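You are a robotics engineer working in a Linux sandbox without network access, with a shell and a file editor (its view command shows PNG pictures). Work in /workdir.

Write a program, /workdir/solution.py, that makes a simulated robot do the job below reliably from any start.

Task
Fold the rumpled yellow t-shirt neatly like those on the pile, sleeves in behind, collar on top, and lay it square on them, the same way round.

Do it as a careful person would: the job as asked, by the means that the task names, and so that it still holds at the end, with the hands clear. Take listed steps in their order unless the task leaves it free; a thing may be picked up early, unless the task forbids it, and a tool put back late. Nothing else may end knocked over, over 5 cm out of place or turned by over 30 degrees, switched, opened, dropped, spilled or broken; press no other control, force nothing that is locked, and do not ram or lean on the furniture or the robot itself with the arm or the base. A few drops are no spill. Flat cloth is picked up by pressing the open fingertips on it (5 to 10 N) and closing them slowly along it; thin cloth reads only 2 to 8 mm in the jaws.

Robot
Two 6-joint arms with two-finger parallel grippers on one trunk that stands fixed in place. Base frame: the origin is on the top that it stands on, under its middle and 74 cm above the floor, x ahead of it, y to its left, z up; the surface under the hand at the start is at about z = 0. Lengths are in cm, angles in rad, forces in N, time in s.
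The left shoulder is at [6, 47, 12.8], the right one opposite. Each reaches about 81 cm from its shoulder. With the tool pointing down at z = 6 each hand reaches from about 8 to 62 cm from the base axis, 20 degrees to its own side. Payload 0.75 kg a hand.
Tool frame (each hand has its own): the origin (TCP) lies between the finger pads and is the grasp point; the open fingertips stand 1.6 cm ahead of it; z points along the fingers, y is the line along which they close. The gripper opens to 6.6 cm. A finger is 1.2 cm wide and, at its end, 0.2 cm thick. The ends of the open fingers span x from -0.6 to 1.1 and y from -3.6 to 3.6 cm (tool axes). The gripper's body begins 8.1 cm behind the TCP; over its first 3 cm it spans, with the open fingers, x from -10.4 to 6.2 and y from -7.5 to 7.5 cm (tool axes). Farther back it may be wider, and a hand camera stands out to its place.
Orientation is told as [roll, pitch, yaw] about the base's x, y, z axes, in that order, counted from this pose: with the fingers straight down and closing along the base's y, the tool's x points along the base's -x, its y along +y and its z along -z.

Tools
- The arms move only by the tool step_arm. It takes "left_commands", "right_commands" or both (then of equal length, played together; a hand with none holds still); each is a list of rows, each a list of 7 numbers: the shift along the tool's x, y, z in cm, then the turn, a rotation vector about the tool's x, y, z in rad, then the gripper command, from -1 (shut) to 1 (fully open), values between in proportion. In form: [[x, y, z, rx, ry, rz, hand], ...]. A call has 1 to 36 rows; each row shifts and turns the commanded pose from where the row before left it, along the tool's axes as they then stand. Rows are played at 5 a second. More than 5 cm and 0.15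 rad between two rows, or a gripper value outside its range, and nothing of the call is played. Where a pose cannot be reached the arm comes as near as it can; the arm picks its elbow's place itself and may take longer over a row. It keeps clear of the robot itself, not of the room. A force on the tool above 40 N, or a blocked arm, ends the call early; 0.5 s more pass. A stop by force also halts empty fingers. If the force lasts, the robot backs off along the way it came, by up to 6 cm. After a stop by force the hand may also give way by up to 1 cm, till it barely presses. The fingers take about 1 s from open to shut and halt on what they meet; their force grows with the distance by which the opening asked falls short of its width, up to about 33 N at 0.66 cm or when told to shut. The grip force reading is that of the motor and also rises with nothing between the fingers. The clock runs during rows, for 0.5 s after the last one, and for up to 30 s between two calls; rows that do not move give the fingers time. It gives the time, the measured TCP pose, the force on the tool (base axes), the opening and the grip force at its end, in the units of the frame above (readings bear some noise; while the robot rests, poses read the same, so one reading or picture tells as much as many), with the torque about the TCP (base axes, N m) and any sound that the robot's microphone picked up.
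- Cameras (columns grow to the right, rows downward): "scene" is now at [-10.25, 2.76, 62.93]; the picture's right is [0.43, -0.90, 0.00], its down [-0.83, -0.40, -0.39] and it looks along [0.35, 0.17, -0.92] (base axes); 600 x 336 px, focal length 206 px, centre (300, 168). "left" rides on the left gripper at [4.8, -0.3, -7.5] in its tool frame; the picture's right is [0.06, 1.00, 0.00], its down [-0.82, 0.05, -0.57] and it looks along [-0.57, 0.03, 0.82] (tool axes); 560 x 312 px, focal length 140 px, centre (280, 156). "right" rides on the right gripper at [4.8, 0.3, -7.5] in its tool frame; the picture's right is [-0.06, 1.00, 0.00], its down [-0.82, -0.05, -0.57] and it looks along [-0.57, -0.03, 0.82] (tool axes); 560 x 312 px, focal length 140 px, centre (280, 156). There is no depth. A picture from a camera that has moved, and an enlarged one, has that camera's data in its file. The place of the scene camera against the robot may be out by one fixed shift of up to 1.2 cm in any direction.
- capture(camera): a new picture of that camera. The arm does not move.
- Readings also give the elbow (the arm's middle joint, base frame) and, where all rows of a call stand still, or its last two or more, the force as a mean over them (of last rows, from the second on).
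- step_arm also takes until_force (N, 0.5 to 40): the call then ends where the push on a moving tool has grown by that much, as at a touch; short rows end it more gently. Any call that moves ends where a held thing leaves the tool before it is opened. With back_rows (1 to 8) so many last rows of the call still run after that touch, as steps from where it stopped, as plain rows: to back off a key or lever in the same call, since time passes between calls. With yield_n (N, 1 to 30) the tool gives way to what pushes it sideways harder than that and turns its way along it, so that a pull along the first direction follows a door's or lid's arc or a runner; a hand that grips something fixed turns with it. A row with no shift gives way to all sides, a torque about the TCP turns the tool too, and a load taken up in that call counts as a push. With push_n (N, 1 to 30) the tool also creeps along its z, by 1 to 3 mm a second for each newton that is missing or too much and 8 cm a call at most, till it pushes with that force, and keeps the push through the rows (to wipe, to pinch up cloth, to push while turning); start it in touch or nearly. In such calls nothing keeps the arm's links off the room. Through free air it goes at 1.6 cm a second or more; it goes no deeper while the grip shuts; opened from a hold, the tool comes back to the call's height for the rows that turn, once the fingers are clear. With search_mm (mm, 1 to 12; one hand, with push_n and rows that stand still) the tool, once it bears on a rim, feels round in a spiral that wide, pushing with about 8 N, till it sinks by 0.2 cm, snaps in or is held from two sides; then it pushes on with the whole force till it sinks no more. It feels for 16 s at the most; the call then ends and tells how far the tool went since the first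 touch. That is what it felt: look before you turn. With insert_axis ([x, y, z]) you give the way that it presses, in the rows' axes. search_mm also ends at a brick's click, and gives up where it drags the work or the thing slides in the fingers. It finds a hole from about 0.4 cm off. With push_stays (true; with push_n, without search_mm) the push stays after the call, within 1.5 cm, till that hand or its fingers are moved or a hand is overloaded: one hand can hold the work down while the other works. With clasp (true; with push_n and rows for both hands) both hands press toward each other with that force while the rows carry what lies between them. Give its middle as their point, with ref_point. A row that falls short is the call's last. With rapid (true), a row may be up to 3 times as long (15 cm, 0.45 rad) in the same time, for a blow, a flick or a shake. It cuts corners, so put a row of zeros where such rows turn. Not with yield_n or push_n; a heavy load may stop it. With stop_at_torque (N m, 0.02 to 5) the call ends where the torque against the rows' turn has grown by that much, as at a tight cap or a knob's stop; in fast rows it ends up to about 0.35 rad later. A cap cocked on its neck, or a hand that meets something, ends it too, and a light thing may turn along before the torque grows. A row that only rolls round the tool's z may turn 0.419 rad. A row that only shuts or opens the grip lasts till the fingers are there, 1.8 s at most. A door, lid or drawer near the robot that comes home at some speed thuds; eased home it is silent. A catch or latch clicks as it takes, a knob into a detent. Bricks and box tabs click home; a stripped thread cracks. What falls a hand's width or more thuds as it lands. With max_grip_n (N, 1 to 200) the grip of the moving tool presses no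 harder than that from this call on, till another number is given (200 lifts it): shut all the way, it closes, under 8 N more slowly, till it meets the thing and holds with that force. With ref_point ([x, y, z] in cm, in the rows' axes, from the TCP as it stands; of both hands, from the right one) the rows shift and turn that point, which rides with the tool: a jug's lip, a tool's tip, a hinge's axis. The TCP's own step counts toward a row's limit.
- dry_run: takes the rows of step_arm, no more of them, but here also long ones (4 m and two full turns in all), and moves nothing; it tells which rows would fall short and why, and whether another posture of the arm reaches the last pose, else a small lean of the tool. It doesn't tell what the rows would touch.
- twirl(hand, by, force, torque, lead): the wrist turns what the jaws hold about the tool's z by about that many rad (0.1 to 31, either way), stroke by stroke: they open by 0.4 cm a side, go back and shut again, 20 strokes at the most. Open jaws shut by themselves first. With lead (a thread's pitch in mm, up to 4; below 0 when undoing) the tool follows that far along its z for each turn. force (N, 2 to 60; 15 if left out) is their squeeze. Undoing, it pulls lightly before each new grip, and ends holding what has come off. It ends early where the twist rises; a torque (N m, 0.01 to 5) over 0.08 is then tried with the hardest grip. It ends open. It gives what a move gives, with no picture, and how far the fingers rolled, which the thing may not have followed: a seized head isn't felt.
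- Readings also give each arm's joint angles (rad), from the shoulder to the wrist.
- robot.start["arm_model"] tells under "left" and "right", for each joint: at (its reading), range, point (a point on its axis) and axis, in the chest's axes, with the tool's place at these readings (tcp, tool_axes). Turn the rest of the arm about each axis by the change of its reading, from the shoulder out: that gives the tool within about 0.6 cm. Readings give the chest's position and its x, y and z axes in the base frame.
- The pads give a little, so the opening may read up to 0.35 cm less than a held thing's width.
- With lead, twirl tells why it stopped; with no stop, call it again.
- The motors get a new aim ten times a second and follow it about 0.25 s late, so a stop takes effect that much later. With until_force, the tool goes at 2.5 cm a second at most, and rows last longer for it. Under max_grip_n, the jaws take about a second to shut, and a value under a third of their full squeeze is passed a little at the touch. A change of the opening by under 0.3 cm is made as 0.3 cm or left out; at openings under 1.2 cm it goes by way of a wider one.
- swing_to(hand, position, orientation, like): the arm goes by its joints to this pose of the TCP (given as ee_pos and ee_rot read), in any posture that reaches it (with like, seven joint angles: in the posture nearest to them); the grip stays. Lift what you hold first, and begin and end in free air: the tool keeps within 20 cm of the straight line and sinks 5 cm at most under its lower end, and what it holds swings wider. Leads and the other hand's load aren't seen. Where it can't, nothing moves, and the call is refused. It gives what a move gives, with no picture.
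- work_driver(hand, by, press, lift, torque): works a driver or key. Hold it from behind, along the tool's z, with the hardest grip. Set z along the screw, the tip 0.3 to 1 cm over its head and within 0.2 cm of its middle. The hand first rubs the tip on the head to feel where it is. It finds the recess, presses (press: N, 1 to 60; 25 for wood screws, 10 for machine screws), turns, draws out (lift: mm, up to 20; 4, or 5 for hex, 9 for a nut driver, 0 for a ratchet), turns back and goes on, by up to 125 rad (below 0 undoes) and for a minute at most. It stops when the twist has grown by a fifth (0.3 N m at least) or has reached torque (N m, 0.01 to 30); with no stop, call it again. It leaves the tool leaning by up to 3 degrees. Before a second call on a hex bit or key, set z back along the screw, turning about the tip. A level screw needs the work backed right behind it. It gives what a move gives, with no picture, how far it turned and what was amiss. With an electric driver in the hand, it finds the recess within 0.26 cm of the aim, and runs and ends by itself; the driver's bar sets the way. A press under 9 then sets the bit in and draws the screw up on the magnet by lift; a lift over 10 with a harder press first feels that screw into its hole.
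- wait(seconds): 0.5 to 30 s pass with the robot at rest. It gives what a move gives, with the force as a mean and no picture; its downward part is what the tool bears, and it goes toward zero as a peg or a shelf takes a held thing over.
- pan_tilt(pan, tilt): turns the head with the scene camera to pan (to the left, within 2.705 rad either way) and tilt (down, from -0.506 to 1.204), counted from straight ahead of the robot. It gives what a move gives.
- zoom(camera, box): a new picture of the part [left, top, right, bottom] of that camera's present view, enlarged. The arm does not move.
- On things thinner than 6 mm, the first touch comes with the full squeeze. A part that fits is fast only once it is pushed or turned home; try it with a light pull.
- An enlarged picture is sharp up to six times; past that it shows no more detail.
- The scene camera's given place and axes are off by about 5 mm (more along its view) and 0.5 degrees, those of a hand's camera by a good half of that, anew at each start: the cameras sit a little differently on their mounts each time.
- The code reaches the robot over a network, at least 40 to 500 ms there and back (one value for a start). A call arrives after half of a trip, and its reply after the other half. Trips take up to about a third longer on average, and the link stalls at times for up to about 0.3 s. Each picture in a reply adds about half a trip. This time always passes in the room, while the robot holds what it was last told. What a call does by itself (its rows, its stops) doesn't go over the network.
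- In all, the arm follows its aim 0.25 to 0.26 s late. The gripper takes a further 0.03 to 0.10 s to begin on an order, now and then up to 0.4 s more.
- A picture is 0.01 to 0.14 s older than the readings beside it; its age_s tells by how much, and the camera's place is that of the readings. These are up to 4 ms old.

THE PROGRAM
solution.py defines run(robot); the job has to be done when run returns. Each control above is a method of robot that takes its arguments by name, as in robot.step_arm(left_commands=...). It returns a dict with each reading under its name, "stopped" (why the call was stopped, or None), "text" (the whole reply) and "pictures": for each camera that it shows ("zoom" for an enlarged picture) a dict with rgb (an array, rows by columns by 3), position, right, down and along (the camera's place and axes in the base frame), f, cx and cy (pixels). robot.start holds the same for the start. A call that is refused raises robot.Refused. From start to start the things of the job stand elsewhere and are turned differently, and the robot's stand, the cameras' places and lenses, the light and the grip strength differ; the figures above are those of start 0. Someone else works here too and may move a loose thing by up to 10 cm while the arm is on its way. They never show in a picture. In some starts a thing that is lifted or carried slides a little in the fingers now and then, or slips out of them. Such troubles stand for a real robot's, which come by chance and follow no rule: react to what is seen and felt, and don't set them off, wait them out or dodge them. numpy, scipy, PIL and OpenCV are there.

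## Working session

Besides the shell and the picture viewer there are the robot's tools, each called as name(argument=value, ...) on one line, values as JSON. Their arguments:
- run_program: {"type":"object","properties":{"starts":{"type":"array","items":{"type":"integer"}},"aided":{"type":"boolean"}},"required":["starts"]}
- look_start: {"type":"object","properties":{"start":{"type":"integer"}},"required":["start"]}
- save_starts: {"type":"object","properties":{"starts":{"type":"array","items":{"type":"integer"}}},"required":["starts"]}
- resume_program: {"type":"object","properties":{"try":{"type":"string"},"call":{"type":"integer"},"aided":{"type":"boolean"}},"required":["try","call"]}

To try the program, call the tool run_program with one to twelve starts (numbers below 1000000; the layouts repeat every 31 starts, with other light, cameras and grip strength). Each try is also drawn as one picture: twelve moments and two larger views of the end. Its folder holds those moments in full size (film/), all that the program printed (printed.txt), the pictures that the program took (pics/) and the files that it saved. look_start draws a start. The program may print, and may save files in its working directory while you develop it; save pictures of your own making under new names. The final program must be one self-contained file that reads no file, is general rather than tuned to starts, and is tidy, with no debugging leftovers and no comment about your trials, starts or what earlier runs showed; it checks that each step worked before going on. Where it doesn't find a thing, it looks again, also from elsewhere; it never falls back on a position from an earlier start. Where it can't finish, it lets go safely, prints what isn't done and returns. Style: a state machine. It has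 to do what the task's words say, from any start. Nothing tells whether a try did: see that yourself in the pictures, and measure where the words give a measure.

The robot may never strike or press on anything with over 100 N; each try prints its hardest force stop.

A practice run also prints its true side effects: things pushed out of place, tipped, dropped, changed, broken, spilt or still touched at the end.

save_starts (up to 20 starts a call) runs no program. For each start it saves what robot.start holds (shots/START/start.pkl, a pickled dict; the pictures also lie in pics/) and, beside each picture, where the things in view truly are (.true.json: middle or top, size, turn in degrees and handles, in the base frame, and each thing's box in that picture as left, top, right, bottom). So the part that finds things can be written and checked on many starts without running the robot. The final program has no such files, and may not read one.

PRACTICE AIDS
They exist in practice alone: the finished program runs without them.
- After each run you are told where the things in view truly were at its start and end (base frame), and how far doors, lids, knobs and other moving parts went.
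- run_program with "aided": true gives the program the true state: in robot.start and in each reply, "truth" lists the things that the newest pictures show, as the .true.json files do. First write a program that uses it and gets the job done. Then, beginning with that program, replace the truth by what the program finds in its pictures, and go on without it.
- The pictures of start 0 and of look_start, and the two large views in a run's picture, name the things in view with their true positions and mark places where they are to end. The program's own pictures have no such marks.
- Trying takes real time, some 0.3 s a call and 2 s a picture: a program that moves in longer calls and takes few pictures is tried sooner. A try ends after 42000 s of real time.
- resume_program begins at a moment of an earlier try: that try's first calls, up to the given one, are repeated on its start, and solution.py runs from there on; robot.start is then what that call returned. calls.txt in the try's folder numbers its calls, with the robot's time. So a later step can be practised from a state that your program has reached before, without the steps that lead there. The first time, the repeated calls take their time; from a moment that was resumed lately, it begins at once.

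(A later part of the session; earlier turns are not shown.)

```bash
cd /workdir; sed -n 292,318p src/i_job.py; cat src/h_survey.py src/d_pattern.py
```

```text
    def _draw_trail(self, pinch, cuff):
        """Lifts the shirt by a pinch, presumably on this cuff, and draws it over the table; tells the hand and where."""
        options = []
        for side in SIDES:
            cost, frame = self.survey.trail(side, cuff)
            lay = lay_points(frame.origin, frame.v, TRAIL_SLOPE)
            lift = np.array([pinch.point + 14 * UP, at_height((3 * pinch.point + lay[0]) / 4, 38 + pinch.point[2]), lay[0]])
            plan = {side: pinch}, [{side: lift}, {side: lay[1:]}], 0.1
            options.append((cost + 4 * (SIGN[side] * self.eyes.pile.frame.origin[1] > 0), plan, side, frame))
        plan, side, frame = self._cheapest(options)
        self.hands.pinch(plan.starts, 4.0)
        self.last_move, self.laid_in = State.SHAKE_OUT, frame
        self.hands.carry(plan.legs[0], 4.5, rest=3)
        self.hands.carry(plan.legs[1], 4.0)
        return side, frame

    def lay_by_shoulders(self):
        """Hangs the shirt from its shoulders and lays it down face up; one that is tucked in is pinched near the neck."""
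        collar, silhouette, pinches = self.collar, self.sight.silhouette, []
        for way in (1, -1):
            seam, inwards = np.array([way * 12.5, -2.8]), unit([-way * 0.45, -1])
            outside = silhouette.distance(collar.world(seam))
            edge = seam if outside < -2 else collar.local(silhouette.nearest_edge(collar.world(seam)))
            spot = NECK_SPOT * (way, 1) if outside > 3.3 else edge + 1.8 * inwards
            pinches.append(Pinch(collar.world(spot), collar.angle - QUARTER + heading(inwards), strictness=2))
        half_span = min(np.linalg.norm(pinches[0].point - pinches[1].point) / 2 + 0.9, SHOULDER_SPOT[0])


# ---------------------------------------------------------------- where to work

def reach_cost(side, points, height=0.0):
    """How awkward it is for a hand to work above these points of the table."""
    distance = np.linalg.norm(points - SHOULDER[side][:2], axis=-1)
    stretch = np.hypot(distance, max(height - 13, 0)) - 0.5 * min(height, 14)
    return (0.01 * excess(stretch - 56) + 0.5 * excess(stretch - 69) + 0.2 * excess(22 - distance)
            + 0.5 * excess(12 - post_gap(side, points, height)))


def pair_cost(points, height=0.0):
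    """How awkward it is for both hands to work above their points at once."""
    cost = 30 * excess(-0.1 - unit(points["left"] - points["right"])[..., 1])
    for side in SIDES:
        arm, other = (points[each] - SHOULDER[side][:2] for each in (side, OTHER[side]))
        share = np.clip((other * arm).sum(-1) / ((arm * arm).sum(-1) + 1e-6), 0, 1)
        cost += reach_cost(side, points[side], height)
        cost += 0.1 * excess(13 - np.linalg.norm(other - share[..., None] * arm, axis=-1))
    return cost


def snug_cost(points):
    """How awkward it is for hands that work close together to lean away from each other."""
    return sum(20 * excess(0.2 - (unit(points[side] - points[OTHER[side]])
                                  * unit(SHOULDER[side][:2] - points[side])).sum(-1)) for side in SIDES)


def both_ways(first, second):
    """The two ways to share two things out between the hands."""
    return [{"left": first, "right": second}, {"left": second, "right": first}]


class Floor:
    """How ill each point of the table suits cloth that only lies there, and cloth that has to be seen and pinched."""

    def __init__(self, eyes):
        points, edge = TABLE_GRID.points(), eyes.table.top.field
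        self.things = things = np.minimum(eyes.table.things.field, eyes.pile.distance(points))
        hidden = eyes.behind_pile(eyes.PILE_MARGIN).field
        self.blocked = excess(1.5 - things) + 0.03 * excess(5 - things)
        self.loose = 0.15 * np.minimum(self.blocked, 16) + 0.08 * np.clip(edge + 2, 0, 12) + 0.1 * np.clip(2 - hidden, 0, 4)
        post = np.min([post_distance(at_height(points, height)) for height in (8, 18, 28)], 0)
        self.snags = 0.06 * np.minimum(excess(3 - things), 25) + 0.12 * excess(5 - post)
        self.firm = excess(2.5 - np.minimum(things, hidden)) + excess(edge + 2.5) + 0.05 * excess(edge + 6)
        self.middles = points[(self.firm < 0.5) & (np.abs(points[..., 1]) < 44) & (points[..., 0] > 0) & (points % 2 == 0).all(-1)]
        room = np.minimum(things, -edge) - 0.3 * np.linalg.norm(points - (25, 0), axis=-1)
        self.middle = points.reshape(-1, 2)[room.argmax()]


class Places:
    """Frames on the table, each with a cost, and the further costs of working in them."""

    def __init__(self, floor, origins, angles, costs):
        self.floor, self.origins, self.angles, self.costs = floor, origins, angles, costs
        self.v = direction(angles)
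        self.u = self.v[:, ::-1] * (1, -1)

    @classmethod
    def free_for(cls, floor, body, sleeves):
        """The frames in which a shirt lies fairly free, given the points of its body and of its sleeves, which may ride up on things."""
        origins, angles, costs = [], [], []
        for angle in np.radians(np.arange(-180, 180, 7.5)):
            turned = Frame((0, 0), angle).world(np.vstack([body, sleeves]))
            origins.append(floor.middles - turned.mean(0))
            angles.append(np.full(len(floor.middles), angle))
            points = origins[-1][:, None] + turned
            costs.append(TABLE_GRID.pick(floor.loose, points).sum(1) + TABLE_GRID.pick(floor.blocked, points[:, :len(body)]).max(1)
                         + 0.01 * np.linalg.norm(floor.middles - (20, 0), axis=1))
        costs = np.concatenate(costs)
        kept = costs < costs.min() + 30
        return cls(floor, np.vstack(origins)[kept], np.concatenate(angles)[kept], costs[kept])

    def world(self, local):
        return self.origins + local[0] * self.u + local[1] * self.v

    def pair(self, spots, shift=(0, 0), height=0.0):
        """The cost in each frame of having the hands above these spots."""
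        return pair_cost({side: self.world(np.add(spot, shift)) for side, spot in spots.items()}, height)

    def firm(self, *spots):
        """The cost in each frame of needing these spots on the table and in plain view."""
        return sum(TABLE_GRID.pick(self.floor.firm, self.world(spot)) for spot in spots)

    def snags(self, *spots):
        """The cost in each frame of having cloth swing past these spots."""
        return sum(TABLE_GRID.pick(self.floor.snags, self.world(spot)) for spot in spots)

    def lay(self, spots, way, profile):
        """The cost in each frame of laying cloth down along a way, with the hands ending on these spots."""
        back, between = -profile[0, 0] * np.array(way), spots["left"] - spots["right"]
        curtain = spots["right"] + np.outer(np.linspace(-0.08, 1.08, 8), between)
        snags = self.snags(*(spot + share * back for spot in curtain for share in (0.6, 0.8, 1)))
        return self.pair(spots) + self.pair(spots, back, profile[0, 1]) + snags

    def scoop(self, creases):
        """The cost in each frame of having the hands scoop up the creases at these spots, leaning in from either side."""
        cost = self.pair(creases) + snug_cost({side: self.world(spot) for side, spot in creases.items()})
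        for side, spot in creases.items():
            span = np.linalg.norm(at_height(self.world(spot + (7 * np.sign(spot[0]), 0)), 19) - SHOULDER[side], axis=-1)
            cost += self.room_to_scoop(spot) + 0.05 * excess(span - 53) + excess(span - 57.5)
        return cost

    def room_to_scoop(self, spot):
        """The cost in each frame of the things in the way of a hand that scoops up the crease at this spot."""
        beside = [TABLE_GRID.pick(self.floor.things, self.world(spot + (np.sign(spot[0]) * u, v))) for u in (1, 4.5, 8) for v in (-2, 2)]
        return excess(0.8 - np.min(beside, 0)) + self.firm(spot)

    def best(self, costs):
        total = self.costs + costs
        return float(total.min()), Frame(self.origins[total.argmin()], self.angles[total.argmin()])


# The shirt's parts and pinches in its own frame, and the ways of the hands as (way still to go, height).
BODY = lattice(np.linspace(-HALF_WIDTH, HALF_WIDTH, 9), np.linspace(-LENGTH, -2, 11))
SLEEVES = np.array([(way * u, v) for way in (1, -1) for u, v in ((19, -7), (24, -10), (18, -12), (21.5, -14), (19, -18))])
DIAGONAL = Frame((-4.75, -26.75), -2.25)
NECK_SPOT, SHOULDER_SPOT, CORNER_SPOT = np.array([6.6, -2.8]), (12.3, -4.0), (13.4, HEM_PINCH)
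SHEET_SLOPE = slope_down(40, 6)
DIAGONAL_SLOPE = slope_down(30, 6, 1.5)
TRAIL_SLOPE = slope_down(51, 4, 6)
HALF_LEVEL, GRIP_FROM_FOLD, HALF_FOLD_TRAVEL = -22.1, 5.4, 23.0
HALF_FOLD_RISE = np.array([(25, 4), (29, 8.5), (35, 12.5)])
HALF_FOLD_SLOPE = np.array([(24, 13), (15, 13), (9.5, 12.5), (5.5, 9), (2.5, 5.3), (0, 1.5)])
PACKET_SLOPE = np.array([(-15, 20), (-15, 16), (-12.3, 12.2), (-9.3, 8.8), (-6, 5.7), (-2.8, 3.3), (0, 1.5)])
FAN_SLOPE = np.array([(31, 20), (25, 16.5), (19, 12), (13, 7.5), (6.5, 3.3), (0, 0)])
FAN_PINCHES, FAN_CREASES = (CREASE + 0.55, HEM_CREASE - 0.2), (CREASE + 1.2, HEM_CREASE + 1.3)
RIDGE, BIGHT, FAN_DRAG = 2.0, 2.1, 5.0


def fan_way(pinch, crease):
    """A hand's way, as (offset from the middle line, height), that first drags the far side out and then folds back over it."""
    held = pinch - RIDGE
    height = held + crease - BIGHT
    return np.vstack([FAN_SLOPE + (-crease - FAN_DRAG - 0.23 * (held + crease), height),
                      np.linspace((-crease - 1, height), (held, 1.0), 5)])


def on_diagonal(points, way):
    """Where points of the shirt come to lie when it is laid out from its left cuff, held on this side, and its right corner."""
    local = DIAGONAL.local(points)
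    return np.stack([way * local[..., 0], -np.abs(local[..., 1])], -1)


def fold_spots(way, top_hand):
    """The ends of a side's crease, shared out between the hands."""
    return {top_hand: np.array([way * CREASE, TOP_PINCH]), OTHER[top_hand]: np.array([way * HEM_CREASE, HEM_PINCH])}


def across(spot, right_hand):
    """A spot on the shirt's right and its mirror image, shared out between the hands."""
    return {right_hand: np.array(spot), OTHER[right_hand]: np.array(spot) * (-1, 1)}


class Survey:
    """The best places on this table for each step, as (cost, frame), with an eye to the steps that follow."""

    def __init__(self, eyes):
        self.pile, self.floor = eyes.pile, Floor(eyes)
        self.edge_of = {side: -int(SIGN[side]) if self.pile.frame.v[0] > 0 else int(SIGN[side]) for side in SIDES}
        self.strips = {key: place for way in (1, -1) for key, place in self._strips(way).items()}

    def _strips(self, way):
        """Where to lay the shirt as its sides are folded, by the side that is pinched and the hand at the collar."""
        places = Places.free_for(self.floor, lattice(way * np.linspace(-11, 12, 7), np.linspace(-LENGTH, -1, 11)),
                                 lattice(way * np.array([-14, 16]), (-5, -15, -25, -38)))
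        costs = places.firm(*lattice((-CREASE, CREASE), (TOP_PINCH, -22, HEM_PINCH)), (0, 0), (0, -LENGTH))
        costs += places.snags(*lattice(way * np.array([-13, 10, 15]), np.linspace(-LENGTH - 1, 0, 8)))
        costs += self._halving(places) + 0.3 * wrapped(places.angles - self.pile.frame.angle) ** 2
        top, hem = map(fan_way, FAN_PINCHES, FAN_CREASES)
        return {(way, side): places.best(costs + sum(
            places.pair({side: (way * top[k, 0], TOP_PINCH), OTHER[side]: (way * hem[k, 0], HEM_PINCH)}, height=(top[k, 1] + hem[k, 1]) / 2)
            for k in (0, len(FAN_SLOPE) - 1, -1))) for side in SIDES}

    def _halving(self, places):
        """The cost in each frame of folding a strip in half and scooping it up."""
        middle = {side: np.array([(CREASE - 2) * self.edge_of[side], HALF_LEVEL]) for side in SIDES}
        costs = places.pair(middle) + places.pair(middle, (0, -HALF_FOLD_TRAVEL))
        costs += places.pair(middle, (0, HALF_FOLD_RISE[-1, 0] - HALF_FOLD_TRAVEL), HALF_FOLD_RISE[-1, 1])
        costs += snug_cost({side: places.world(spot + (0, -8)) for side, spot in middle.items()})
        costs += 0.5 * places.firm(*lattice((-CREASE, 0, CREASE), [HALF_LEVEL - HALF_FOLD_TRAVEL - 1]))
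        costs += sum(0.3 * excess(13 - np.linalg.norm(places.world(spot - (0, HALF_FOLD_TRAVEL)), axis=1)) for spot in middle.values())
        cramped = [places.room_to_scoop(spot) for spot in lattice((-CREASE, CREASE), [HALF_LEVEL + GRIP_FROM_FOLD - HALF_FOLD_TRAVEL])]
        return costs + np.minimum(0.4 * np.maximum(*cramped), 4) + 0.5 * np.minimum(*cramped)

    def shifted(self, frame, shifts):
        return Places(self.floor, frame.world(shifts), np.full(len(shifts), frame.angle), 0.0)

    def packet(self, frame, creases, shifts):
        """How ill the hands could scoop up a folded shirt at these spots of its creases, after each of some shifts."""
        places = self.shifted(frame, shifts)
        return places.scoop(creases) + 0.15 * places.firm(*lattice((-CREASE, 0, CREASE), (0, HALF_LEVEL)))

    def _flat(self):
        """The places for the whole shirt, and the cost in each of going on to fold it."""
        places = Places.free_for(self.floor, BODY, SLEEVES)
        later = np.min([cost + places.pair(fold_spots(way, side))
                        + places.firm(*fold_spots(way, side).values(), (way * 14, -LENGTH), (way * 14, -30))
                        for (way, side), (cost, _) in self.strips.items()], 0)
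        return places, later + places.firm((-8, 0), (8, 0))

    @functools.cache
    def sheet(self, spot, right_hand):
        """Where to lay the whole shirt, held by its shoulders or by the corners of its hem."""
        places, later = self._flat
        way = (0, 1 if spot == SHOULDER_SPOT else -1)
        return places.best(later + places.lay(across(spot, right_hand), way, SHEET_SLOPE))

    def suits_hem(self):
        """Whether laying the shirt by its hem is not much more awkward here than by its shoulders."""
        hem, shoulders = (min(self.sheet(spot, hand)[0] for hand in SIDES) for spot in (CORNER_SPOT, SHOULDER_SPOT))
        return hem < shoulders + 15

    @functools.cache
    def diagonal(self, first, way, cuff):
        """Where to lay the shirt out between its left (-1) or right cuff, in the first hand on this side, and its far corner."""
        places = Places.free_for(self.floor, on_diagonal(BODY[DIAGONAL.local(BODY)[:, 1] < 1], way), on_diagonal(SLEEVES, way))
        later = np.minimum(*(self.sheet(SHOULDER_SPOT, hand)[0] + places.pair(
            {side: on_diagonal(spot * (-cuff, 1), way) for side, spot in across(SHOULDER_SPOT, hand).items()}) for hand in SIDES))
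        later += places.firm(*on_diagonal(lattice((-12, 0, 12), [-2]), way))
        if way == cuff:
            later += 10 + min(self.sheet(CORNER_SPOT, hand)[0] for hand in SIDES) - min(self.strips.values(), key=cost_of)[0]
        return places.best(later + places.lay(across((way * 24, 0), first), (0, 1), DIAGONAL_SLOPE))

    @functools.cache
    def trail(self, side, cuff):
        """Where one hand draws the shirt out by this cuff, so that the other hand reaches its far end."""
        places = Places.free_for(self.floor, lattice((-6, 0, 6), np.arange(-48, -5, 4)), lattice([0], (-4, 0)))
        costs = sum(places.pair({side: (0, 0), OTHER[side]: (0, v)}) + places.firm((0, v)) for v in (-48, -38))
        costs += reach_cost(side, places.world((0, -TRAIL_SLOPE[0, 0])), TRAIL_SLOPE[0, 1])
        costs += min(self.diagonal(side, way, cuff)[0] for way in (1, -1))
        return places.best(costs + 4 * (1 - np.cos(places.angles - SIGN[side] * math.pi / 4)))


# ---------------------------------------------------------------- the shirt's pattern

# The flat shirt (cm): u from its middle line, v from the middle of its neck.
LENGTH, HALF_WIDTH, PRINT_DEPTH = 43.2, 15.3, 14.4
CREASE, HEM_CREASE = 9.1, 7.5
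TOP_PINCH, HEM_PINCH = -3.3, 2.0 - LENGTH
HALF_OUTLINE = np.array([(0, -0.2), (5.6, 0.8), (7, -0.2), (13.2, -2.9), (24.5, -10.2), (18.8, -18.7),
                         (HALF_WIDTH, -17.2), (HALF_WIDTH, -LENGTH)])
OUTLINE = np.vstack([HALF_OUTLINE, HALF_OUTLINE[:0:-1] * (-1, 1)])
HALF_TOP = np.array([(0, -0.3), (1, -0.23), (2, -0.11), (3, 0.1), (4, 0.39), (4.5, 0.64), (5, 0.98), (5.5, 0.93),
                     (6, 0.54), (6.5, 0.06), (7, -0.19), (8, -0.66), (9, -1.12), (10, -1.53), (14, -3.5)])
NECKLINE = np.array([(u, -5.7 + 0.105 * u ** 2 + 0.0008 * u ** 4) for u in np.linspace(-5.2, 5.2, 27)])
PRINT_RIMS = np.vstack([radius * direction(np.radians(np.arange(0, 360, 30))) + middle for radius, middle in
                        [(1.73, (0, 0))] + [(1.39, 4.02 * direction(petal * math.pi / 4)) for petal in range(8)]])


def tips_of(silhouette, depth=3.0):
    """The corners of a silhouette, as (index on its outline, inward direction, sharpness)."""
    outline = silhouette.outline
    step = round(depth / 0.25)
    before, after = np.roll(outline, step, 0) - outline, np.roll(outline, -step, 0) - outline
    inwards = unit(unit(before) + unit(after))
    sharpness = np.where(silhouette.distance(outline + 0.5 * (before + after)) < 0,
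                         math.pi - np.arccos(np.clip((unit(before) * unit(after)).sum(1), -1, 1)), 0)
    return [(k, inwards[k], float(sharpness[k])) for k in range(len(outline))
            if sharpness[k] > 0.5 and sharpness[k] >= np.roll(sharpness, step - k)[:2 * step + 1].max()]


def likely_hems(silhouette):
    """Straight edges between two corners that may be the hem: (doubt, frame, width), the best first."""
    outline, found = silhouette.outline, []
    corners = [index for index, _, sharpness in tips_of(silhouette) if sharpness > 0.6]
    for first, second in itertools.permutations(corners, 2):
        ring = np.roll(outline, -first, 0)
        last = (second - first) % len(outline)
        width = np.linalg.norm(ring[last] - ring[0])
        if not 23 < width < 36 or 0.25 * last > 1.3 * width:
            continue
        frame = Frame((ring[0] + ring[last]) / 2, heading(ring[last] - ring[0]) + QUARTER)
        if frame.local(silhouette.centre)[1] < 0:
            frame = Frame(frame.origin, frame.angle + math.pi)
        ring = frame.local(ring)
        doubt = ((width - 30.8) / 2.5) ** 2 + (np.abs(ring[:last, 1]).mean() / 0.9) ** 2
        doubt += excess((34 - ring[:, 1].max()) / 4) + excess((ring[:, 1].max() - 47) / 2)
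        for corner, way in ((0, -1), (last, 1)):
            flank = (ring[(corner + way * np.arange(12, 76)) % len(ring)] - ring[corner]) * (-np.sign(ring[corner, 0]), 1)
            slant = np.median(np.arctan2(flank[:, 0], flank[:, 1]))
            doubt += (slant / (0.21 if slant < 0 else 0.49)) ** 2 + np.abs(flank @ direction(-slant)).mean() ** 2
        found.append((float(doubt), frame, float(width)))
    return sorted(found, key=lambda entry: entry[0])


def top_edge(reach):
    """The points of the collar's and shoulders' edge that lie within reach of the middle line."""
    half = HALF_TOP[HALF_TOP[:, 0] <= reach]
    return np.vstack([half[:0:-1] * (-1, 1), half])


def laid(pattern, origins, ups):
    """The points of a pattern as they lie in each of many frames."""
    pattern = np.atleast_2d(pattern)
    return origins[:, None] + pattern[:, :1] * (ups[:, ::-1] * (1, -1))[:, None] + pattern[:, 1:] * ups[:, None]


def likely_collars(silhouette, reach=10.0):
    """The stretches of the outline that look most like the collar: (error, frame at the neck), the best first."""
    top, ups = top_edge(reach), silhouette.normals(21)
    necks = (np.roll(silhouette.outline, 21, 0) + np.roll(silhouette.outline, -21, 0)) / 2 - 0.95 * ups
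    errors = (silhouette.distance(laid(top, necks, ups)) ** 2).mean(1)
    shoulders = np.maximum(top[:, :1] * (1, -1) - 6, 0) / 4

    def residuals(values):
        bent = top * (1 + values[3] / 10, 1) + np.outer(shoulders @ values[4:], (0, 1))
        return np.concatenate([silhouette.distance(Frame(values[:2], values[2] / 8).world(bent)), 0.75 * values[3:]])

    dips = [k for k in np.argsort(errors) if errors[k] <= np.roll(errors, 10 - k)[:21].min()]
    fits = [least_squares(residuals, [*necks[k], 8 * heading(ups[k]), 0, 0, 0], max_nfev=15) for k in dips[:5]]
    return [(math.sqrt(2 * fit.cost / len(top)), Frame(fit.x[:2], fit.x[2] / 8))
            for fit in sorted(fits, key=lambda fit: fit.cost)]


def farthest(points, axis, way, marks):
    """The indices of the points of an outline that lie farthest one way along an axis, at marks of the other axis."""
    aside = np.abs(points[:, 1 - axis] - np.reshape(marks, (-1, 1)))
    return (way * points[:, axis] - 200 * np.maximum(aside - 0.4, 0)).argmax(1)


class Edge:
    """The straight line nearest to one side of an outline between two marks, as far as that side is in plain view."""

    def __init__(self, points, plain, axis, way, low, high, usual):
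        marks = np.linspace(low, high, 29)
        found = farthest(points, axis, way, marks)
        marks, values = marks[plain[found]], points[found[plain[found]], axis]
        self.seen = len(marks) > 3
        if not self.seen:
            marks, values = np.zeros(1), np.array([usual])
        first, second = np.nonzero(marks[:, None] - marks > 4)
        self.slope = float(np.median((values[second] - values[first]) / (marks[second] - marks[first]))) if len(first) > 5 else 0.0
        self.offset = float(np.median(values - self.slope * marks))
        self.roughness = float(np.sqrt(np.mean((values - self.at(marks)) ** 2)))
        self.bulge = float(np.max(way * (values - self.at(marks))))

    def at(self, mark):
        return self.offset + self.slope * mark


class Trunk:
    """The hem and the sides of a shirt that lies face up.

    Its frame has its origin at the neck and runs along the shirt's middle line, as one open side
    (1 on the right, -1 on the left) tells it or else along the creases of the folded sides.
    """

    def __init__(self, outline, plain, neck, open_side=0):
        self.open_side = open_side
        frame, span = neck, sorted((-4 * open_side, 13.5 * open_side)) if open_side else (-3, 3)
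        for _ in range(4):
            self.frame, self.outline = frame, frame.local(outline)
            self.hem = Edge(self.outline, plain, 1, -1, *span, -LENGTH)
            self.length = -self.hem.offset
            self.sides = {way: Edge(self.outline, plain, 0, way, 3 - self.length, 19 - self.length if open_side else -4,
                                    way * (HALF_WIDTH if open_side else CREASE)) for way in (-1, 1)}
            if open_side:
                slope = (self.sides[open_side].at(8 - self.length) - open_side * HALF_WIDTH) / (8 - self.length)
            else:
                span = [side.at(2 - self.length) - 2 * way for way, side in self.sides.items()]
                slope = np.mean([side.slope for side in self.sides.values()])
            frame = frame.moved(twist=-math.atan(slope))
        self.top = float(self.outline[:, 1].max())

    def crease_ends(self, way, top, hem):
        """Where to pinch a crease that lies so far out at the shoulder and at the hem."""
        shoulder = self.outline[farthest(self.outline, 1, 1, way * top)[0], 1] - 2.0
        return (np.array([way * top, np.clip(shoulder, TOP_PINCH - 1.5, TOP_PINCH + 0.8)]),
                np.array([way * hem, self.hem.at(way * hem) + 3.0]))

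    def edge_at(self, way, v):
        """The outermost point of one side within a finger's width of this level."""
        return np.array([way * (way * self.outline[farthest(self.outline, 0, way, v + np.linspace(-1, 1, 5)), 0]).max(), v])

    def reach(self, way, v):
        """How far out one side lies at this level."""
        return way * self.sides[way].at(v)

    def width(self, v):
        return self.reach(1, v) + self.reach(-1, v)
```

```bash
cd /workdir; cat src/f_plan.py src/g_hands.py
```

```text
# ---------------------------------------------------------------- planning

TWIST_STEP = math.radians(10)
TWISTS = TWIST_STEP * np.arange(-14, 15)
TILTS = np.radians(np.arange(-30, 51, 5))
LEANS = turn([(0, 0, 0)] + [angle * at_height(direction(azimuth), 0.0) for angle in np.radians(np.arange(12, 100, 12))
                            for azimuth in np.radians(np.arange(0, 360, 20))])


def pose_costs(side, point, axes, pile, partner=None):
    """How awkward poses are: out of reach, or near the post, the pile, the table or the other hand."""
    span, stoop, bend, forearm = arm_posture(side, point + 1.0 * UP, axes)
    roll = np.arctan2((forearm * axes[..., 1]).sum(-1), -(forearm * axes[..., 0]).sum(-1))
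    cost = 8 * excess(span - WRIST_REACH + 0.3) + 0.1 * excess(span - 55) + 1000 * excess(stoop - STOOP + 0.02)
    cost += 100 * excess(bend - WRIST_BEND + 0.08)
    cost += 50 * excess(LEAST_DROOP + 0.1 - droop_of(forearm, axes)) + 30 * excess(np.abs(roll) - 2.5)
    hull = point + np.swapaxes(axes @ GRIPPER_HULL.T, -1, -2)
    arm = (point - HAND * axes[..., 2])[..., None, :] - forearm[..., None, :] * np.array([[0], [9], [18]])
    cost += 0.2 * excess(16 - np.linalg.norm(arm[..., 0, :2] - SHOULDER[side][:2], axis=-1))
    gap = np.minimum(post_distance(hull).min(-1), post_distance(arm).min(-1) - 3.5)
    cost += 0.5 * excess(5 - gap) + 15 * excess(POST_GAP - gap)
    cost += 5 * excess(1 - hull[..., 2].min(-1))
    if pile.distance(point) < 25 and point[2] < 25:
        cost += 5 * excess(2 - np.maximum(pile.distance(hull), hull[..., 2] - Pile.HEIGHT).min(-1))
    if partner is not None:
        middle = (point[:2] + partner[:2]) / 2
        cost += 3 * excess(((hull[..., :2] - middle) @ unit(partner[:2] - middle)).max(-1) + 2.0)
    return cost + (1.0 if point[2] < 10 else 0.3) * (1 + axes[..., 2, 2]) + (point[2] < 10) * 2 * axes[..., 2, 1] ** 2


class Pinch:
    """Where the fingers are to pinch, and the heading of the line along which they close."""

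    def __init__(self, point, closing, height=0.3, strictness=4.0):
        self.point, self.closing, self.strictness = at_height(point, height), closing, strictness


class Plan:
    """Poses for one hand or two along legs of points, so that the cloth in the fingers is twisted little.

    A hand starts with a Pinch or from the pose in which it holds cloth already. A leg gives each
    hand an array of points.
    """

    def __init__(self, pile, starts, legs, twist_cost=1.0):
        self.pile, self.twist_cost, sides = pile, twist_cost, list(starts)
        first = {side: start.point if isinstance(start, Pinch) else start[0] for side, start in starts.items()}
        lines = {side: np.vstack([first[side]] + [leg[side] for leg in legs]) for side in sides}
        ends = np.cumsum([0] + [len(leg[sides[0]]) for leg in legs])
        self.cost, poses = 0.0, {}
        for side in sides:
            cost, axes = self._axes_along(side, starts[side], lines[side], lines.get(OTHER[side]))
            self.cost += cost
            poses[side] = list(zip(lines[side], axes))
        self.starts = {side: poses[side][0] for side in sides}
        self.legs = [{side: poses[side][a + 1:b + 1] for side in sides} for a, b in zip(ends, ends[1:])]

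    def _axes_along(self, side, start, points, partners):
        """Chooses first the yaw at each point and then the lean, each time for the whole way at once."""
        pinching = isinstance(start, Pinch)
        if partners is None:
            partners, turns = [None] * len(points), np.zeros(len(points))
        else:
            turns = np.unwrap([heading(between) for between in partners - points])
        natural = (start.closing - QUARTER if pinching else yaw_of(start[1])) + turns - turns[0]
        bearings = np.unwrap([bearing(side, point) for point in points])
        yaws = list((bearings + wrapped(natural - bearings, TWIST_STEP))[:, None] + TWISTS)
        options = [LEANS @ tool_axes(yaw[:, None], 0.0) for yaw in yaws]
        if pinching:
            options[0] = tool_axes(yaws[0][:, None], TILTS)
            first = start.strictness * wrapped(yaws[0] - natural[0], math.pi) ** 2 + 0.15 * TWISTS ** 2
        else:
            yaws[0] = bearings[:1] + wrapped(natural[0] - bearings[0])
            options[0], first = start[1][None, None], 0.0
        costs = [pose_costs(side, *stop) for stop in zip(points, options, itertools.repeat(self.pile), partners)]
        twists = [after - before[:, None] for before, after in zip(yaws, yaws[1:])]
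        total, chosen = cheapest_chain(
            [first + costs[0].min(1)] + [0.35 * (cost.min(1) + 0.05 * TWISTS ** 2) for cost in costs[1:]],
            [3 * self.twist_cost * (twist - shared) ** 2 + 50 * excess(np.abs(twist) - 1)
             for twist, shared in zip(twists, np.diff(turns))])
        options = [option[index] for option, index in zip(options, chosen)]
        _, leans = cheapest_chain([cost[index] * (1 if k else 4) for k, (cost, index) in enumerate(zip(costs, chosen))],
                                  [6 * (1 - before[..., 2] @ after[..., 2].T) for before, after in zip(options, options[1:])])
        return total, [option[index] for option, index in zip(options, leans)]


class EdgePlan(Plan):
    """Poses for hands that hold folded cloth by its creases, each with one finger under it.

    A tool scoops rolled over its crease, swivelled or leaning along it if its arm needs that. Then it
    rolls on about the crease and pitches by up to droop as the cloth comes to hang, but it keeps the
    crease from toeing in, which would buckle the fold. edge_of tells for each hand whether it holds
    the shirt's right crease (1) or its left one (-1); seats tells how hands sit that hold it already.
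    """

    SEATS = [(15 * swivel ** 2 + 40 * lean ** 2,
              turn(way * swivel * UP) @ turn((0, -math.radians(32), 0)) @ turn((way * lean, 0, 0)) @ tool_axes(yaw, 0.0))
             for swivel, lean in np.radians([(0, 0), (12, 0), (24, 0), (0, 15), (12, 15), (0, 28), (12, 28)])
             for way in ((1, -1) if swivel or lean else (1,)) for yaw in (QUARTER, -QUARTER)]
    ROLL, PITCH, TOE = np.radians(np.mgrid[0:55:9, -75:16:15, -12:19:6].reshape(3, -1))

    def __init__(self, pile, starts, legs, edge_of, droop=0.0, seats=None):
        self.edge_of, self.droop, self.seats = edge_of, droop, dict(seats or {})
        super().__init__(pile, starts, legs)

    def _axes_along(self, side, start, points, partners):
        edge = self.edge_of[side]
        bends = (turn(np.outer(self.PITCH, (-edge, 0, 0))) @ turn(np.outer(self.TOE, -edge * UP))
                 @ turn(np.outer(self.ROLL, (0, -1, 0))))
        hanging = np.clip((points[:, 2] - points[-1, 2]) / 6, 0, 1)
        strains = [(10 + 20 * (share == 0)) * (self.PITCH + self.droop * share) ** 2 + 3 * (self.ROLL - 0.25) ** 2
                   + (3 - 2 * share) * (15 * (self.TOE + 0.08) ** 2 + 100 * excess(self.TOE)) for share in hanging]
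        if partners is None:
            partners, headings = [None] * len(points), [start.closing] * len(points)
            strains = [100 * (self.PITCH ** 2 + self.TOE ** 2 + self.ROLL ** 2)] * len(points)
        else:
            headings = [heading(between) for between in partners - points]
        best = math.inf, None, None
        for cost, seat in [self.seats[side]] if side in self.seats else self.SEATS:
            first = (turn(headings[0] * UP) @ seat if isinstance(start, Pinch) else start[1])[None]
            costs = [cost + pose_costs(side, points[0], first, self.pile, partners[0])]
            if costs[0] > best[0]:
                continue
            options = [first] + [turn(angle * UP) @ bends @ seat for angle in headings[1:]]
            costs += [0.35 * (pose_costs(side, point, option, self.pile, partner) + strain)
                      for point, option, partner, strain in list(zip(points, options, partners, strains))[1:]]
            if sum(each.min() for each in costs) > best[0]:
                continue
            steps = [3 - before.reshape(-1, 9) @ after.reshape(-1, 9).T for before, after in zip(options, options[1:])]
            total, chosen = cheapest_chain(costs, [3 * step + 20 * excess(step - 1) for step in steps])
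            best = min(best, (total, [option[index] for option, index in zip(options, chosen)], (cost, seat)), key=cost_of)
        total, axes, self.seats[side] = best
        return total, axes


def cost_of(option):
    return option[0]


def cheapest_chain(costs, step_costs):
    """One choice from each list of costs, so that they and the steps between them cost least: (cost, choices)."""
    total, came_from = costs[0], []
    for cost, step in zip(costs[1:], step_costs):
        ways = total[:, None] + step
        came_from.append(ways.argmin(0))
        total = ways.min(0) + cost
    chosen = [total.argmin()]
    for links in reversed(came_from):
        chosen.insert(0, links[chosen[0]])
    return float(total.min()), chosen


def slope_down(length, drag, end_height=1.2):
    """The profile, as (way still to go, height), on which hanging cloth of this length is laid down."""
    share = np.linspace(0, 1, 9)
    return np.stack([(length + drag) * (1 - share), end_height + (length + 2.5 - end_height) * (1 - share ** 1.35)], -1)


def lay_points(spot, way, profile):
    """The points of a hand that follows a profile along a way and ends above spot."""
    return at_height(np.asarray(spot)[:2] - profile[:, :1] * way, profile[:, 1])


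def post_gap(side, points, height):
    """How far ahead of the post an arm passes on its way to points at this height; negative if it passes behind."""
    shoulder = SHOULDER[side][:2]
    offset = points[..., :2] - shoulder
    post = POST_FOOT[:2] + np.multiply.outer((height + 8) / POST_TOP[2], (POST_TOP - POST_FOOT)[:2]) - shoulder
    share = np.clip((offset * post).sum(-1) / ((offset * offset).sum(-1) + 1e-6), 0, 1)
    nearest = share[..., None] * offset - post
    return np.linalg.norm(nearest, axis=-1) * np.where((share < 1) & (nearest[..., 0] < 0), -1, 1)


def detour(side, points):
    """The shifts that take points out of the zone above the shoulder and keep the arm off the post."""
    offset = points[..., :2] - SHOULDER[side][:2]
    shift = unit(offset) * np.maximum(20 - np.linalg.norm(offset, axis=-1, keepdims=True), 0)
    shift[..., 0] += 1.2 * np.maximum(15 - post_gap(side, points, points[..., 2]), 0)
    return at_height(shift, 0.0)


def with_detour(ways, weights):
    """The ways of two hands, shifted alike as far as either of them needs it."""
    left, right = (detour(side, ways[side]) for side in SIDES)
    shift = np.where(np.abs(left) > np.abs(right), left, right) * np.reshape(weights, (-1, 1))
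    return {side: way + shift for side, way in ways.items()}


def lift_points(starts, ends, count=6):
    """Ways on which two hands rise early, turn about each other and keep the cloth between them spread."""
    share = np.linspace(0, 1, count + 1)[1:]
    first, last = (pair["left"] - pair["right"] for pair in (starts, ends))
    angles = heading(first) + share ** 1.5 * wrapped(heading(last) - heading(first))
    spans = np.interp(share, (0, 1), (np.linalg.norm(first[:2]), np.linalg.norm(last[:2])))
    start, end = sum(starts.values()) / 2, sum(ends.values()) / 2
    middles = start + (end - start) * np.stack([share ** 1.5, share ** 1.5, 1 - (1 - share) ** 2], -1)
    ways = {side: middles + at_height(SIGN[side] * spans[:, None] / 2 * direction(angles), 0.0) for side in SIDES}
    ways = {side: way + np.outer(SIGN[side] * share * last[2] / 2, UP) for side, way in ways.items()}
    return with_detour(ways, np.minimum(3 * (1 - share), 1))


def hang_points(starts, ends):
    """Ways on which two hands lift cloth from their pinches into a hang."""
    raised = {side: at_height(starts[side], max(starts[side][2], 3) + 1) for side in SIDES}
    lift = lift_points(raised, ends)
    return {side: np.vstack([raised[side], lift[side]]) for side in SIDES}


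def hang_and_lay(starts, ends, way, profile):
    """Two legs: from the pinches up into a hang, and from there down along a profile to the ends."""
    lay = {side: lay_points(ends[side], way, profile) for side in SIDES}
    return [hang_points(starts, {side: lay[side][0] for side in SIDES}), {side: lay[side][1:] for side in SIDES}]


# ---------------------------------------------------------------- handling cloth

class Hands:
    """Pinches cloth, carries it and lets go of it."""

    TRAVEL_HEIGHT, HOVER_HEIGHT, TRIAL_LIFT = 13.0, 2.6, 2.8
    PINCH_FORCE, SPREAD_FORCE, DRIFT = 8.6, 4.0, 0.4
    SCOOP_FORCE, SCOOP_BIAS, ROCK = 9.0, 0.01, 0.3
    LAYER, PACKET_LAYERS, RELIEF = 0.078, 8, ((34, 44), (0.25, 0.0))
    REST = {side: outward(side, (33, 47 * SIGN[side], 24), 0.0) for side in SIDES}

    def __init__(self, arms):
        self.arms, self.relief = arms, 0.0

    def _route(self, side, point, axes):
        """A way to a pose above the things on the table, turning the wrist the way that is free."""
        start, start_axes = self.arms.aim[side]
        start = at_height(start, max(start[2], self.TRAVEL_HEIGHT))
        end = at_height(point, max(point[2] + 2, self.TRAVEL_HEIGHT) if point[2] < self.TRAVEL_HEIGHT else point[2])
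        middle = (start + end) / 2
        middle[0] = max(middle[0], min(20.0, 34.0 - abs(middle[1])))
        middle += detour(side, middle)
        twists = [wrapped(yaw_of(each) - bearing(side, place)) for place, each in ((start, start_axes), (end, axes))]
        lean = (lean_of(start_axes) + lean_of(axes)) / 2
        halfway = turn(lean) @ tool_axes(bearing(side, middle) + sum(twists) / 2, 0.0)
        return [(start, start_axes), (middle, halfway), (end, axes), (point, axes)]

    def go(self, poses, openings=None):
        self.arms.move({side: self._route(side, *pose) for side, pose in poses.items()}, openings=openings)

    def park(self):
        """Takes the hands out of the camera's view, keeping most of their twist."""
        poses = {}
        for side in SIDES:
            (point, axes), rest = self.arms.aim[side], self.REST[side][0]
            if np.linalg.norm(point - rest) > 1:
                twist = np.clip(wrapped(yaw_of(axes) - bearing(side, point)), -1.6, 1.6)
                poses[side] = rest, tool_axes(bearing(side, rest) + twist, 0.0)
        if poses:
            self.go(poses)

    def pinch(self, poses, opening, both_layers=()):
        """Pinches cloth up into a ridge and lifts that a little; a hand that gets too little tries again, wider and harder.

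        The hands named in both_layers need the shirt's front and its back in the ridge.
        """
        arms = self.arms
        for attempt in range(3):
            hover = {side: (point + self.HOVER_HEIGHT * UP, axes) for side, (point, axes) in poses.items()}
            if attempt:
                self.set_down({side: point[2] for side, (point, _) in poses.items()})
                self.spread_and_let_go(poses, opening)
                opening = min(opening + 1.0, FULL_OPENING)
                arms.move({side: [pose] for side, pose in hover.items()}, 2.0, dict.fromkeys(poses, opening))
            else:
                self.go(hover, dict.fromkeys(poses, opening))
            self._touch({side: point for side, (point, _) in poses.items()})
            self._press(poses, self.PINCH_FORCE + 1.5 * attempt)
            arms.work_fingers(dict.fromkeys(poses, 0.0), 3 + round(opening / 2))
            arms.flush()
            arms.queue({side: [(at_height(arms.aim[side][0], arms.place(side)[2] + self.TRIAL_LIFT), None)] for side in poses}, 1.5)
            arms.pause(poses, 1)
            arms.flush()
            poses = {side: pose for side, pose in poses.items()
                     if not arms.holds_cloth(side) or side in both_layers and arms.width(side) < 3 * self.LAYER}
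            if not poses:
                return
        if not all(map(arms.holds_cloth, poses)):
            raise Setback("the fingers did not catch the cloth")

    @staticmethod
    def _fingers(axes):
        """For a tool that is rolled over a crease: the way from its lower finger to the upper one, and into the cloth."""
        upwards = np.sign(axes[2, 1]) * axes[:, 1]
        return upwards, unit(at_height(upwards + axes[:, 2], 0.0))

    def scoop(self, side, point, axes):
        """Pins folded cloth at a point with the inner finger, while the outer one sweeps its edge up against it.

        The hand first rocks from one finger to the other to feel at which roll both bear. It rolls on
        as they close, so that the outer one stays on the table, and ends with the given axes. Near the
        shoulder, and after a jam, that finger is relieved, for there friction draws it into the table.
        Tells whether the hand holds all the layers.
        """
        arms = self.arms
        upwards = self._fingers(axes)[0]
        away, last_roll = unit(np.cross(UP, upwards)), math.asin(upwards[2])

        def posed(gap, roll):
            rolled = turn((last_roll - min(roll, last_roll)) * away) @ axes
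            return point - gap / 2 * self._fingers(rolled)[0], rolled

        start, rolled = posed(FULL_OPENING, self.ROCK)
        self.go({side: (start + (self.HOVER_HEIGHT + 2.5) * UP, rolled)}, {side: FULL_OPENING})
        arms.move({side: [(start + (self.HOVER_HEIGHT + 1) * UP, None)]})
        self._touch({side: start + (1.7 + 0.85 * abs(axes[2, 0])) * UP})
        heights, aims = [], []
        for roll in (self.ROCK, 0.0):
            arms.queue({side: [(arms.aim[side][0], posed(FULL_OPENING, roll)[1])]})
            self._press([side], self.SCOOP_FORCE)
            arms.flush()
            heights.append(arms.place(side)[2])
            aims.append(arms.aim[side][0])
        level = np.clip(self.ROCK / 2 + (heights[1] - heights[0]) / FULL_OPENING + self.SCOOP_BIAS, 0.05, self.ROCK)
        offset = aims[0] - (self.ROCK - level) * FULL_OPENING / 2 * UP - posed(FULL_OPENING, level)[0]
        thickness = 0.3 + 1.1 * self.PACKET_LAYERS * self.LAYER
        relief = self.relief + np.interp(np.linalg.norm((point - SHOULDER[side])[:2]), *self.RELIEF)
        for gap in np.linspace(FULL_OPENING, 1.0, 9):
            place, rolled = posed(gap, level + math.asin((thickness - relief) / gap) - math.asin(thickness / FULL_OPENING))
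            arms.queue({side: [(place + offset, rolled)]}, openings={side: gap})
        for _ in range(2):
            arms.work_fingers({side: 0.0}, 2)
        try:
            arms.flush()
        except Setback:
            self.relief = min(self.relief + 0.15, 0.45)
            raise
        return arms.holds_cloth(side) and arms.width(side) > (self.PACKET_LAYERS - 1) * self.LAYER

    def slide_out(self, sides):
        """Opens the upper fingers and draws the lower ones out from under the creases."""
        ways = {side: self._fingers(self.arms.aim[side][1]) for side in sides}
        self.arms.work_fingers(dict.fromkeys(sides, 1.6), 2, {side: 0.5 * upwards for side, (upwards, _) in ways.items()})
        self.arms.pause(sides, 1)
        self.arms.work_fingers(dict.fromkeys(sides, 4.0), 4,
                               {side: 1.4 * upwards - 4.5 * inwards + 1.2 * UP for side, (upwards, inwards) in ways.items()})
        self._lift_off(sides)

    def _touch(self, points):
        """Lowers the hovering fingertips onto the cloth, allowing for their lag and their drift from the shoulder."""
        arms = self.arms
        points = {side: point - at_height(self.DRIFT * direction(bearing(side, point)), 0.0) for side, point in points.items()}
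        if max(np.linalg.norm(arms.lag(side)[:2]) for side in points) > 1.0:
            arms.move({side: [(at_height(point - arms.lag(side), arms.aim[side][0][2] - 0.7), None)]
                       for side, point in points.items()})
        arms.move({side: [(point - arms.lag(side) + rise * UP, None) for rise in (0.9, -0.1 - 5 * give(side, point))]
                   for side, point in points.items()}, 1.5)

    def _press(self, sides, force):
        """Feels its way down till the fingertips bear on something, and queues the rest of the push."""
        arms = self.arms
        for attempt in range(4):
            arms.queue({side: [(arms.aim[side][0] - UP * np.clip(
                (force - arms.push(side)) * give(side, arms.aim[side][0]), -0.3, 1.0), None)] for side in sides})
            if attempt == 3 or all(arms.push(side) > 0.35 * force for side in sides):
                return arms.pause(sides, 1)
            arms.flush()

    def carry(self, leg, speed, rest=0):
        """Takes the held cloth along a leg of a plan, lets it come to rest and makes sure that it is still held."""
        self.arms.queue(leg, speed)
        self.arms.pause(leg, rest)
        self.arms.flush()
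        if not all(self.arms.holds_cloth(side) for side in leg):
            raise Setback("the cloth slipped out of the fingers")

    def lay(self, leg, speed, exact=1):
        """Carries along a leg, making up for the joints' lag on so many of its last points."""
        count = len(leg["left"])
        if count > exact:
            self.carry({side: poses[:-exact] for side, poses in leg.items()}, speed)
        for first in range(count - exact, count, 2):
            lags = {side: np.clip(self.arms.lag(side), -2.5, 2.5) for side in leg}
            self.carry({side: [(point - lags[side], axes) for point, axes in poses[first:first + 2]]
                        for side, poses in leg.items()}, speed if first + 2 < count else min(speed, 2.0))

    def settle(self, points):
        """Corrects what the hands' last move has left over."""
        errors = {side: np.clip(self.arms.place(side) - point, -1.5, 1.5) for side, point in points.items()}
        if max(map(np.linalg.norm, errors.values())) > 0.5:
            self.arms.queue({side: [(self.arms.aim[side][0] - error, None)] for side, error in errors.items()}, 1.0)

    def let_go(self, sides, opening=3.5, sweep=(0.0, 0.0)):
        """Opens and lifts the fingers, which first sweep the pinched ridge flat if asked."""
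        self.arms.work_fingers(dict.fromkeys(sides, opening), 2)
        self.arms.pause(sides, 2)
        self._lift_off(sides, sweep)

    def _lift_off(self, sides, sweep=(0.0, 0.0)):
        arms = self.arms
        swept = {side: arms.aim[side][0] + at_height(sweep, 0.0) for side in sides}
        arms.queue({side: [(point, None), (point + 3 * UP - 2 * arms.aim[side][1][:, 2], None)]
                    for side, point in swept.items()}, 2.0)
        arms.flush()

    def withdraw(self, side):
        """Opens a hand wherever it has got to and takes it to its rest by the joints."""
        arms = self.arms
        arms.work_fingers({side: 3.5}, 2)
        arms.pause([side], 2)
        with contextlib.suppress(Setback):
            arms.move({side: [(at_height(arms.aim[side][0], max(arms.aim[side][0][2], self.TRAVEL_HEIGHT)), None)]})
        arms.resync()
        arms.swing(side, *self.REST[side])

    def set_down(self, heights):
        """Queues the lowering of hands till their fingertips bear lightly on something at these heights."""
        arms = self.arms
        arms.queue({side: [(arms.aim[side][0] - (arms.place(side)[2] - height + self.SPREAD_FORCE * give(
            side, arms.aim[side][0])) * UP, None)] for side, height in heights.items()}, 1.0)

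    def spread_and_let_go(self, sides, opening, shift=(0.0, 0.0)):
        """Opens fingers whose tips bear on the cloth, which draws the pinched ridge out again, and lifts them."""
        self.arms.work_fingers(dict.fromkeys(sides, opening), 3 + round(opening / 2), dict.fromkeys(sides, at_height(shift, 0.0)))
        self.arms.pause(sides, 1)
        self._lift_off(sides)
```

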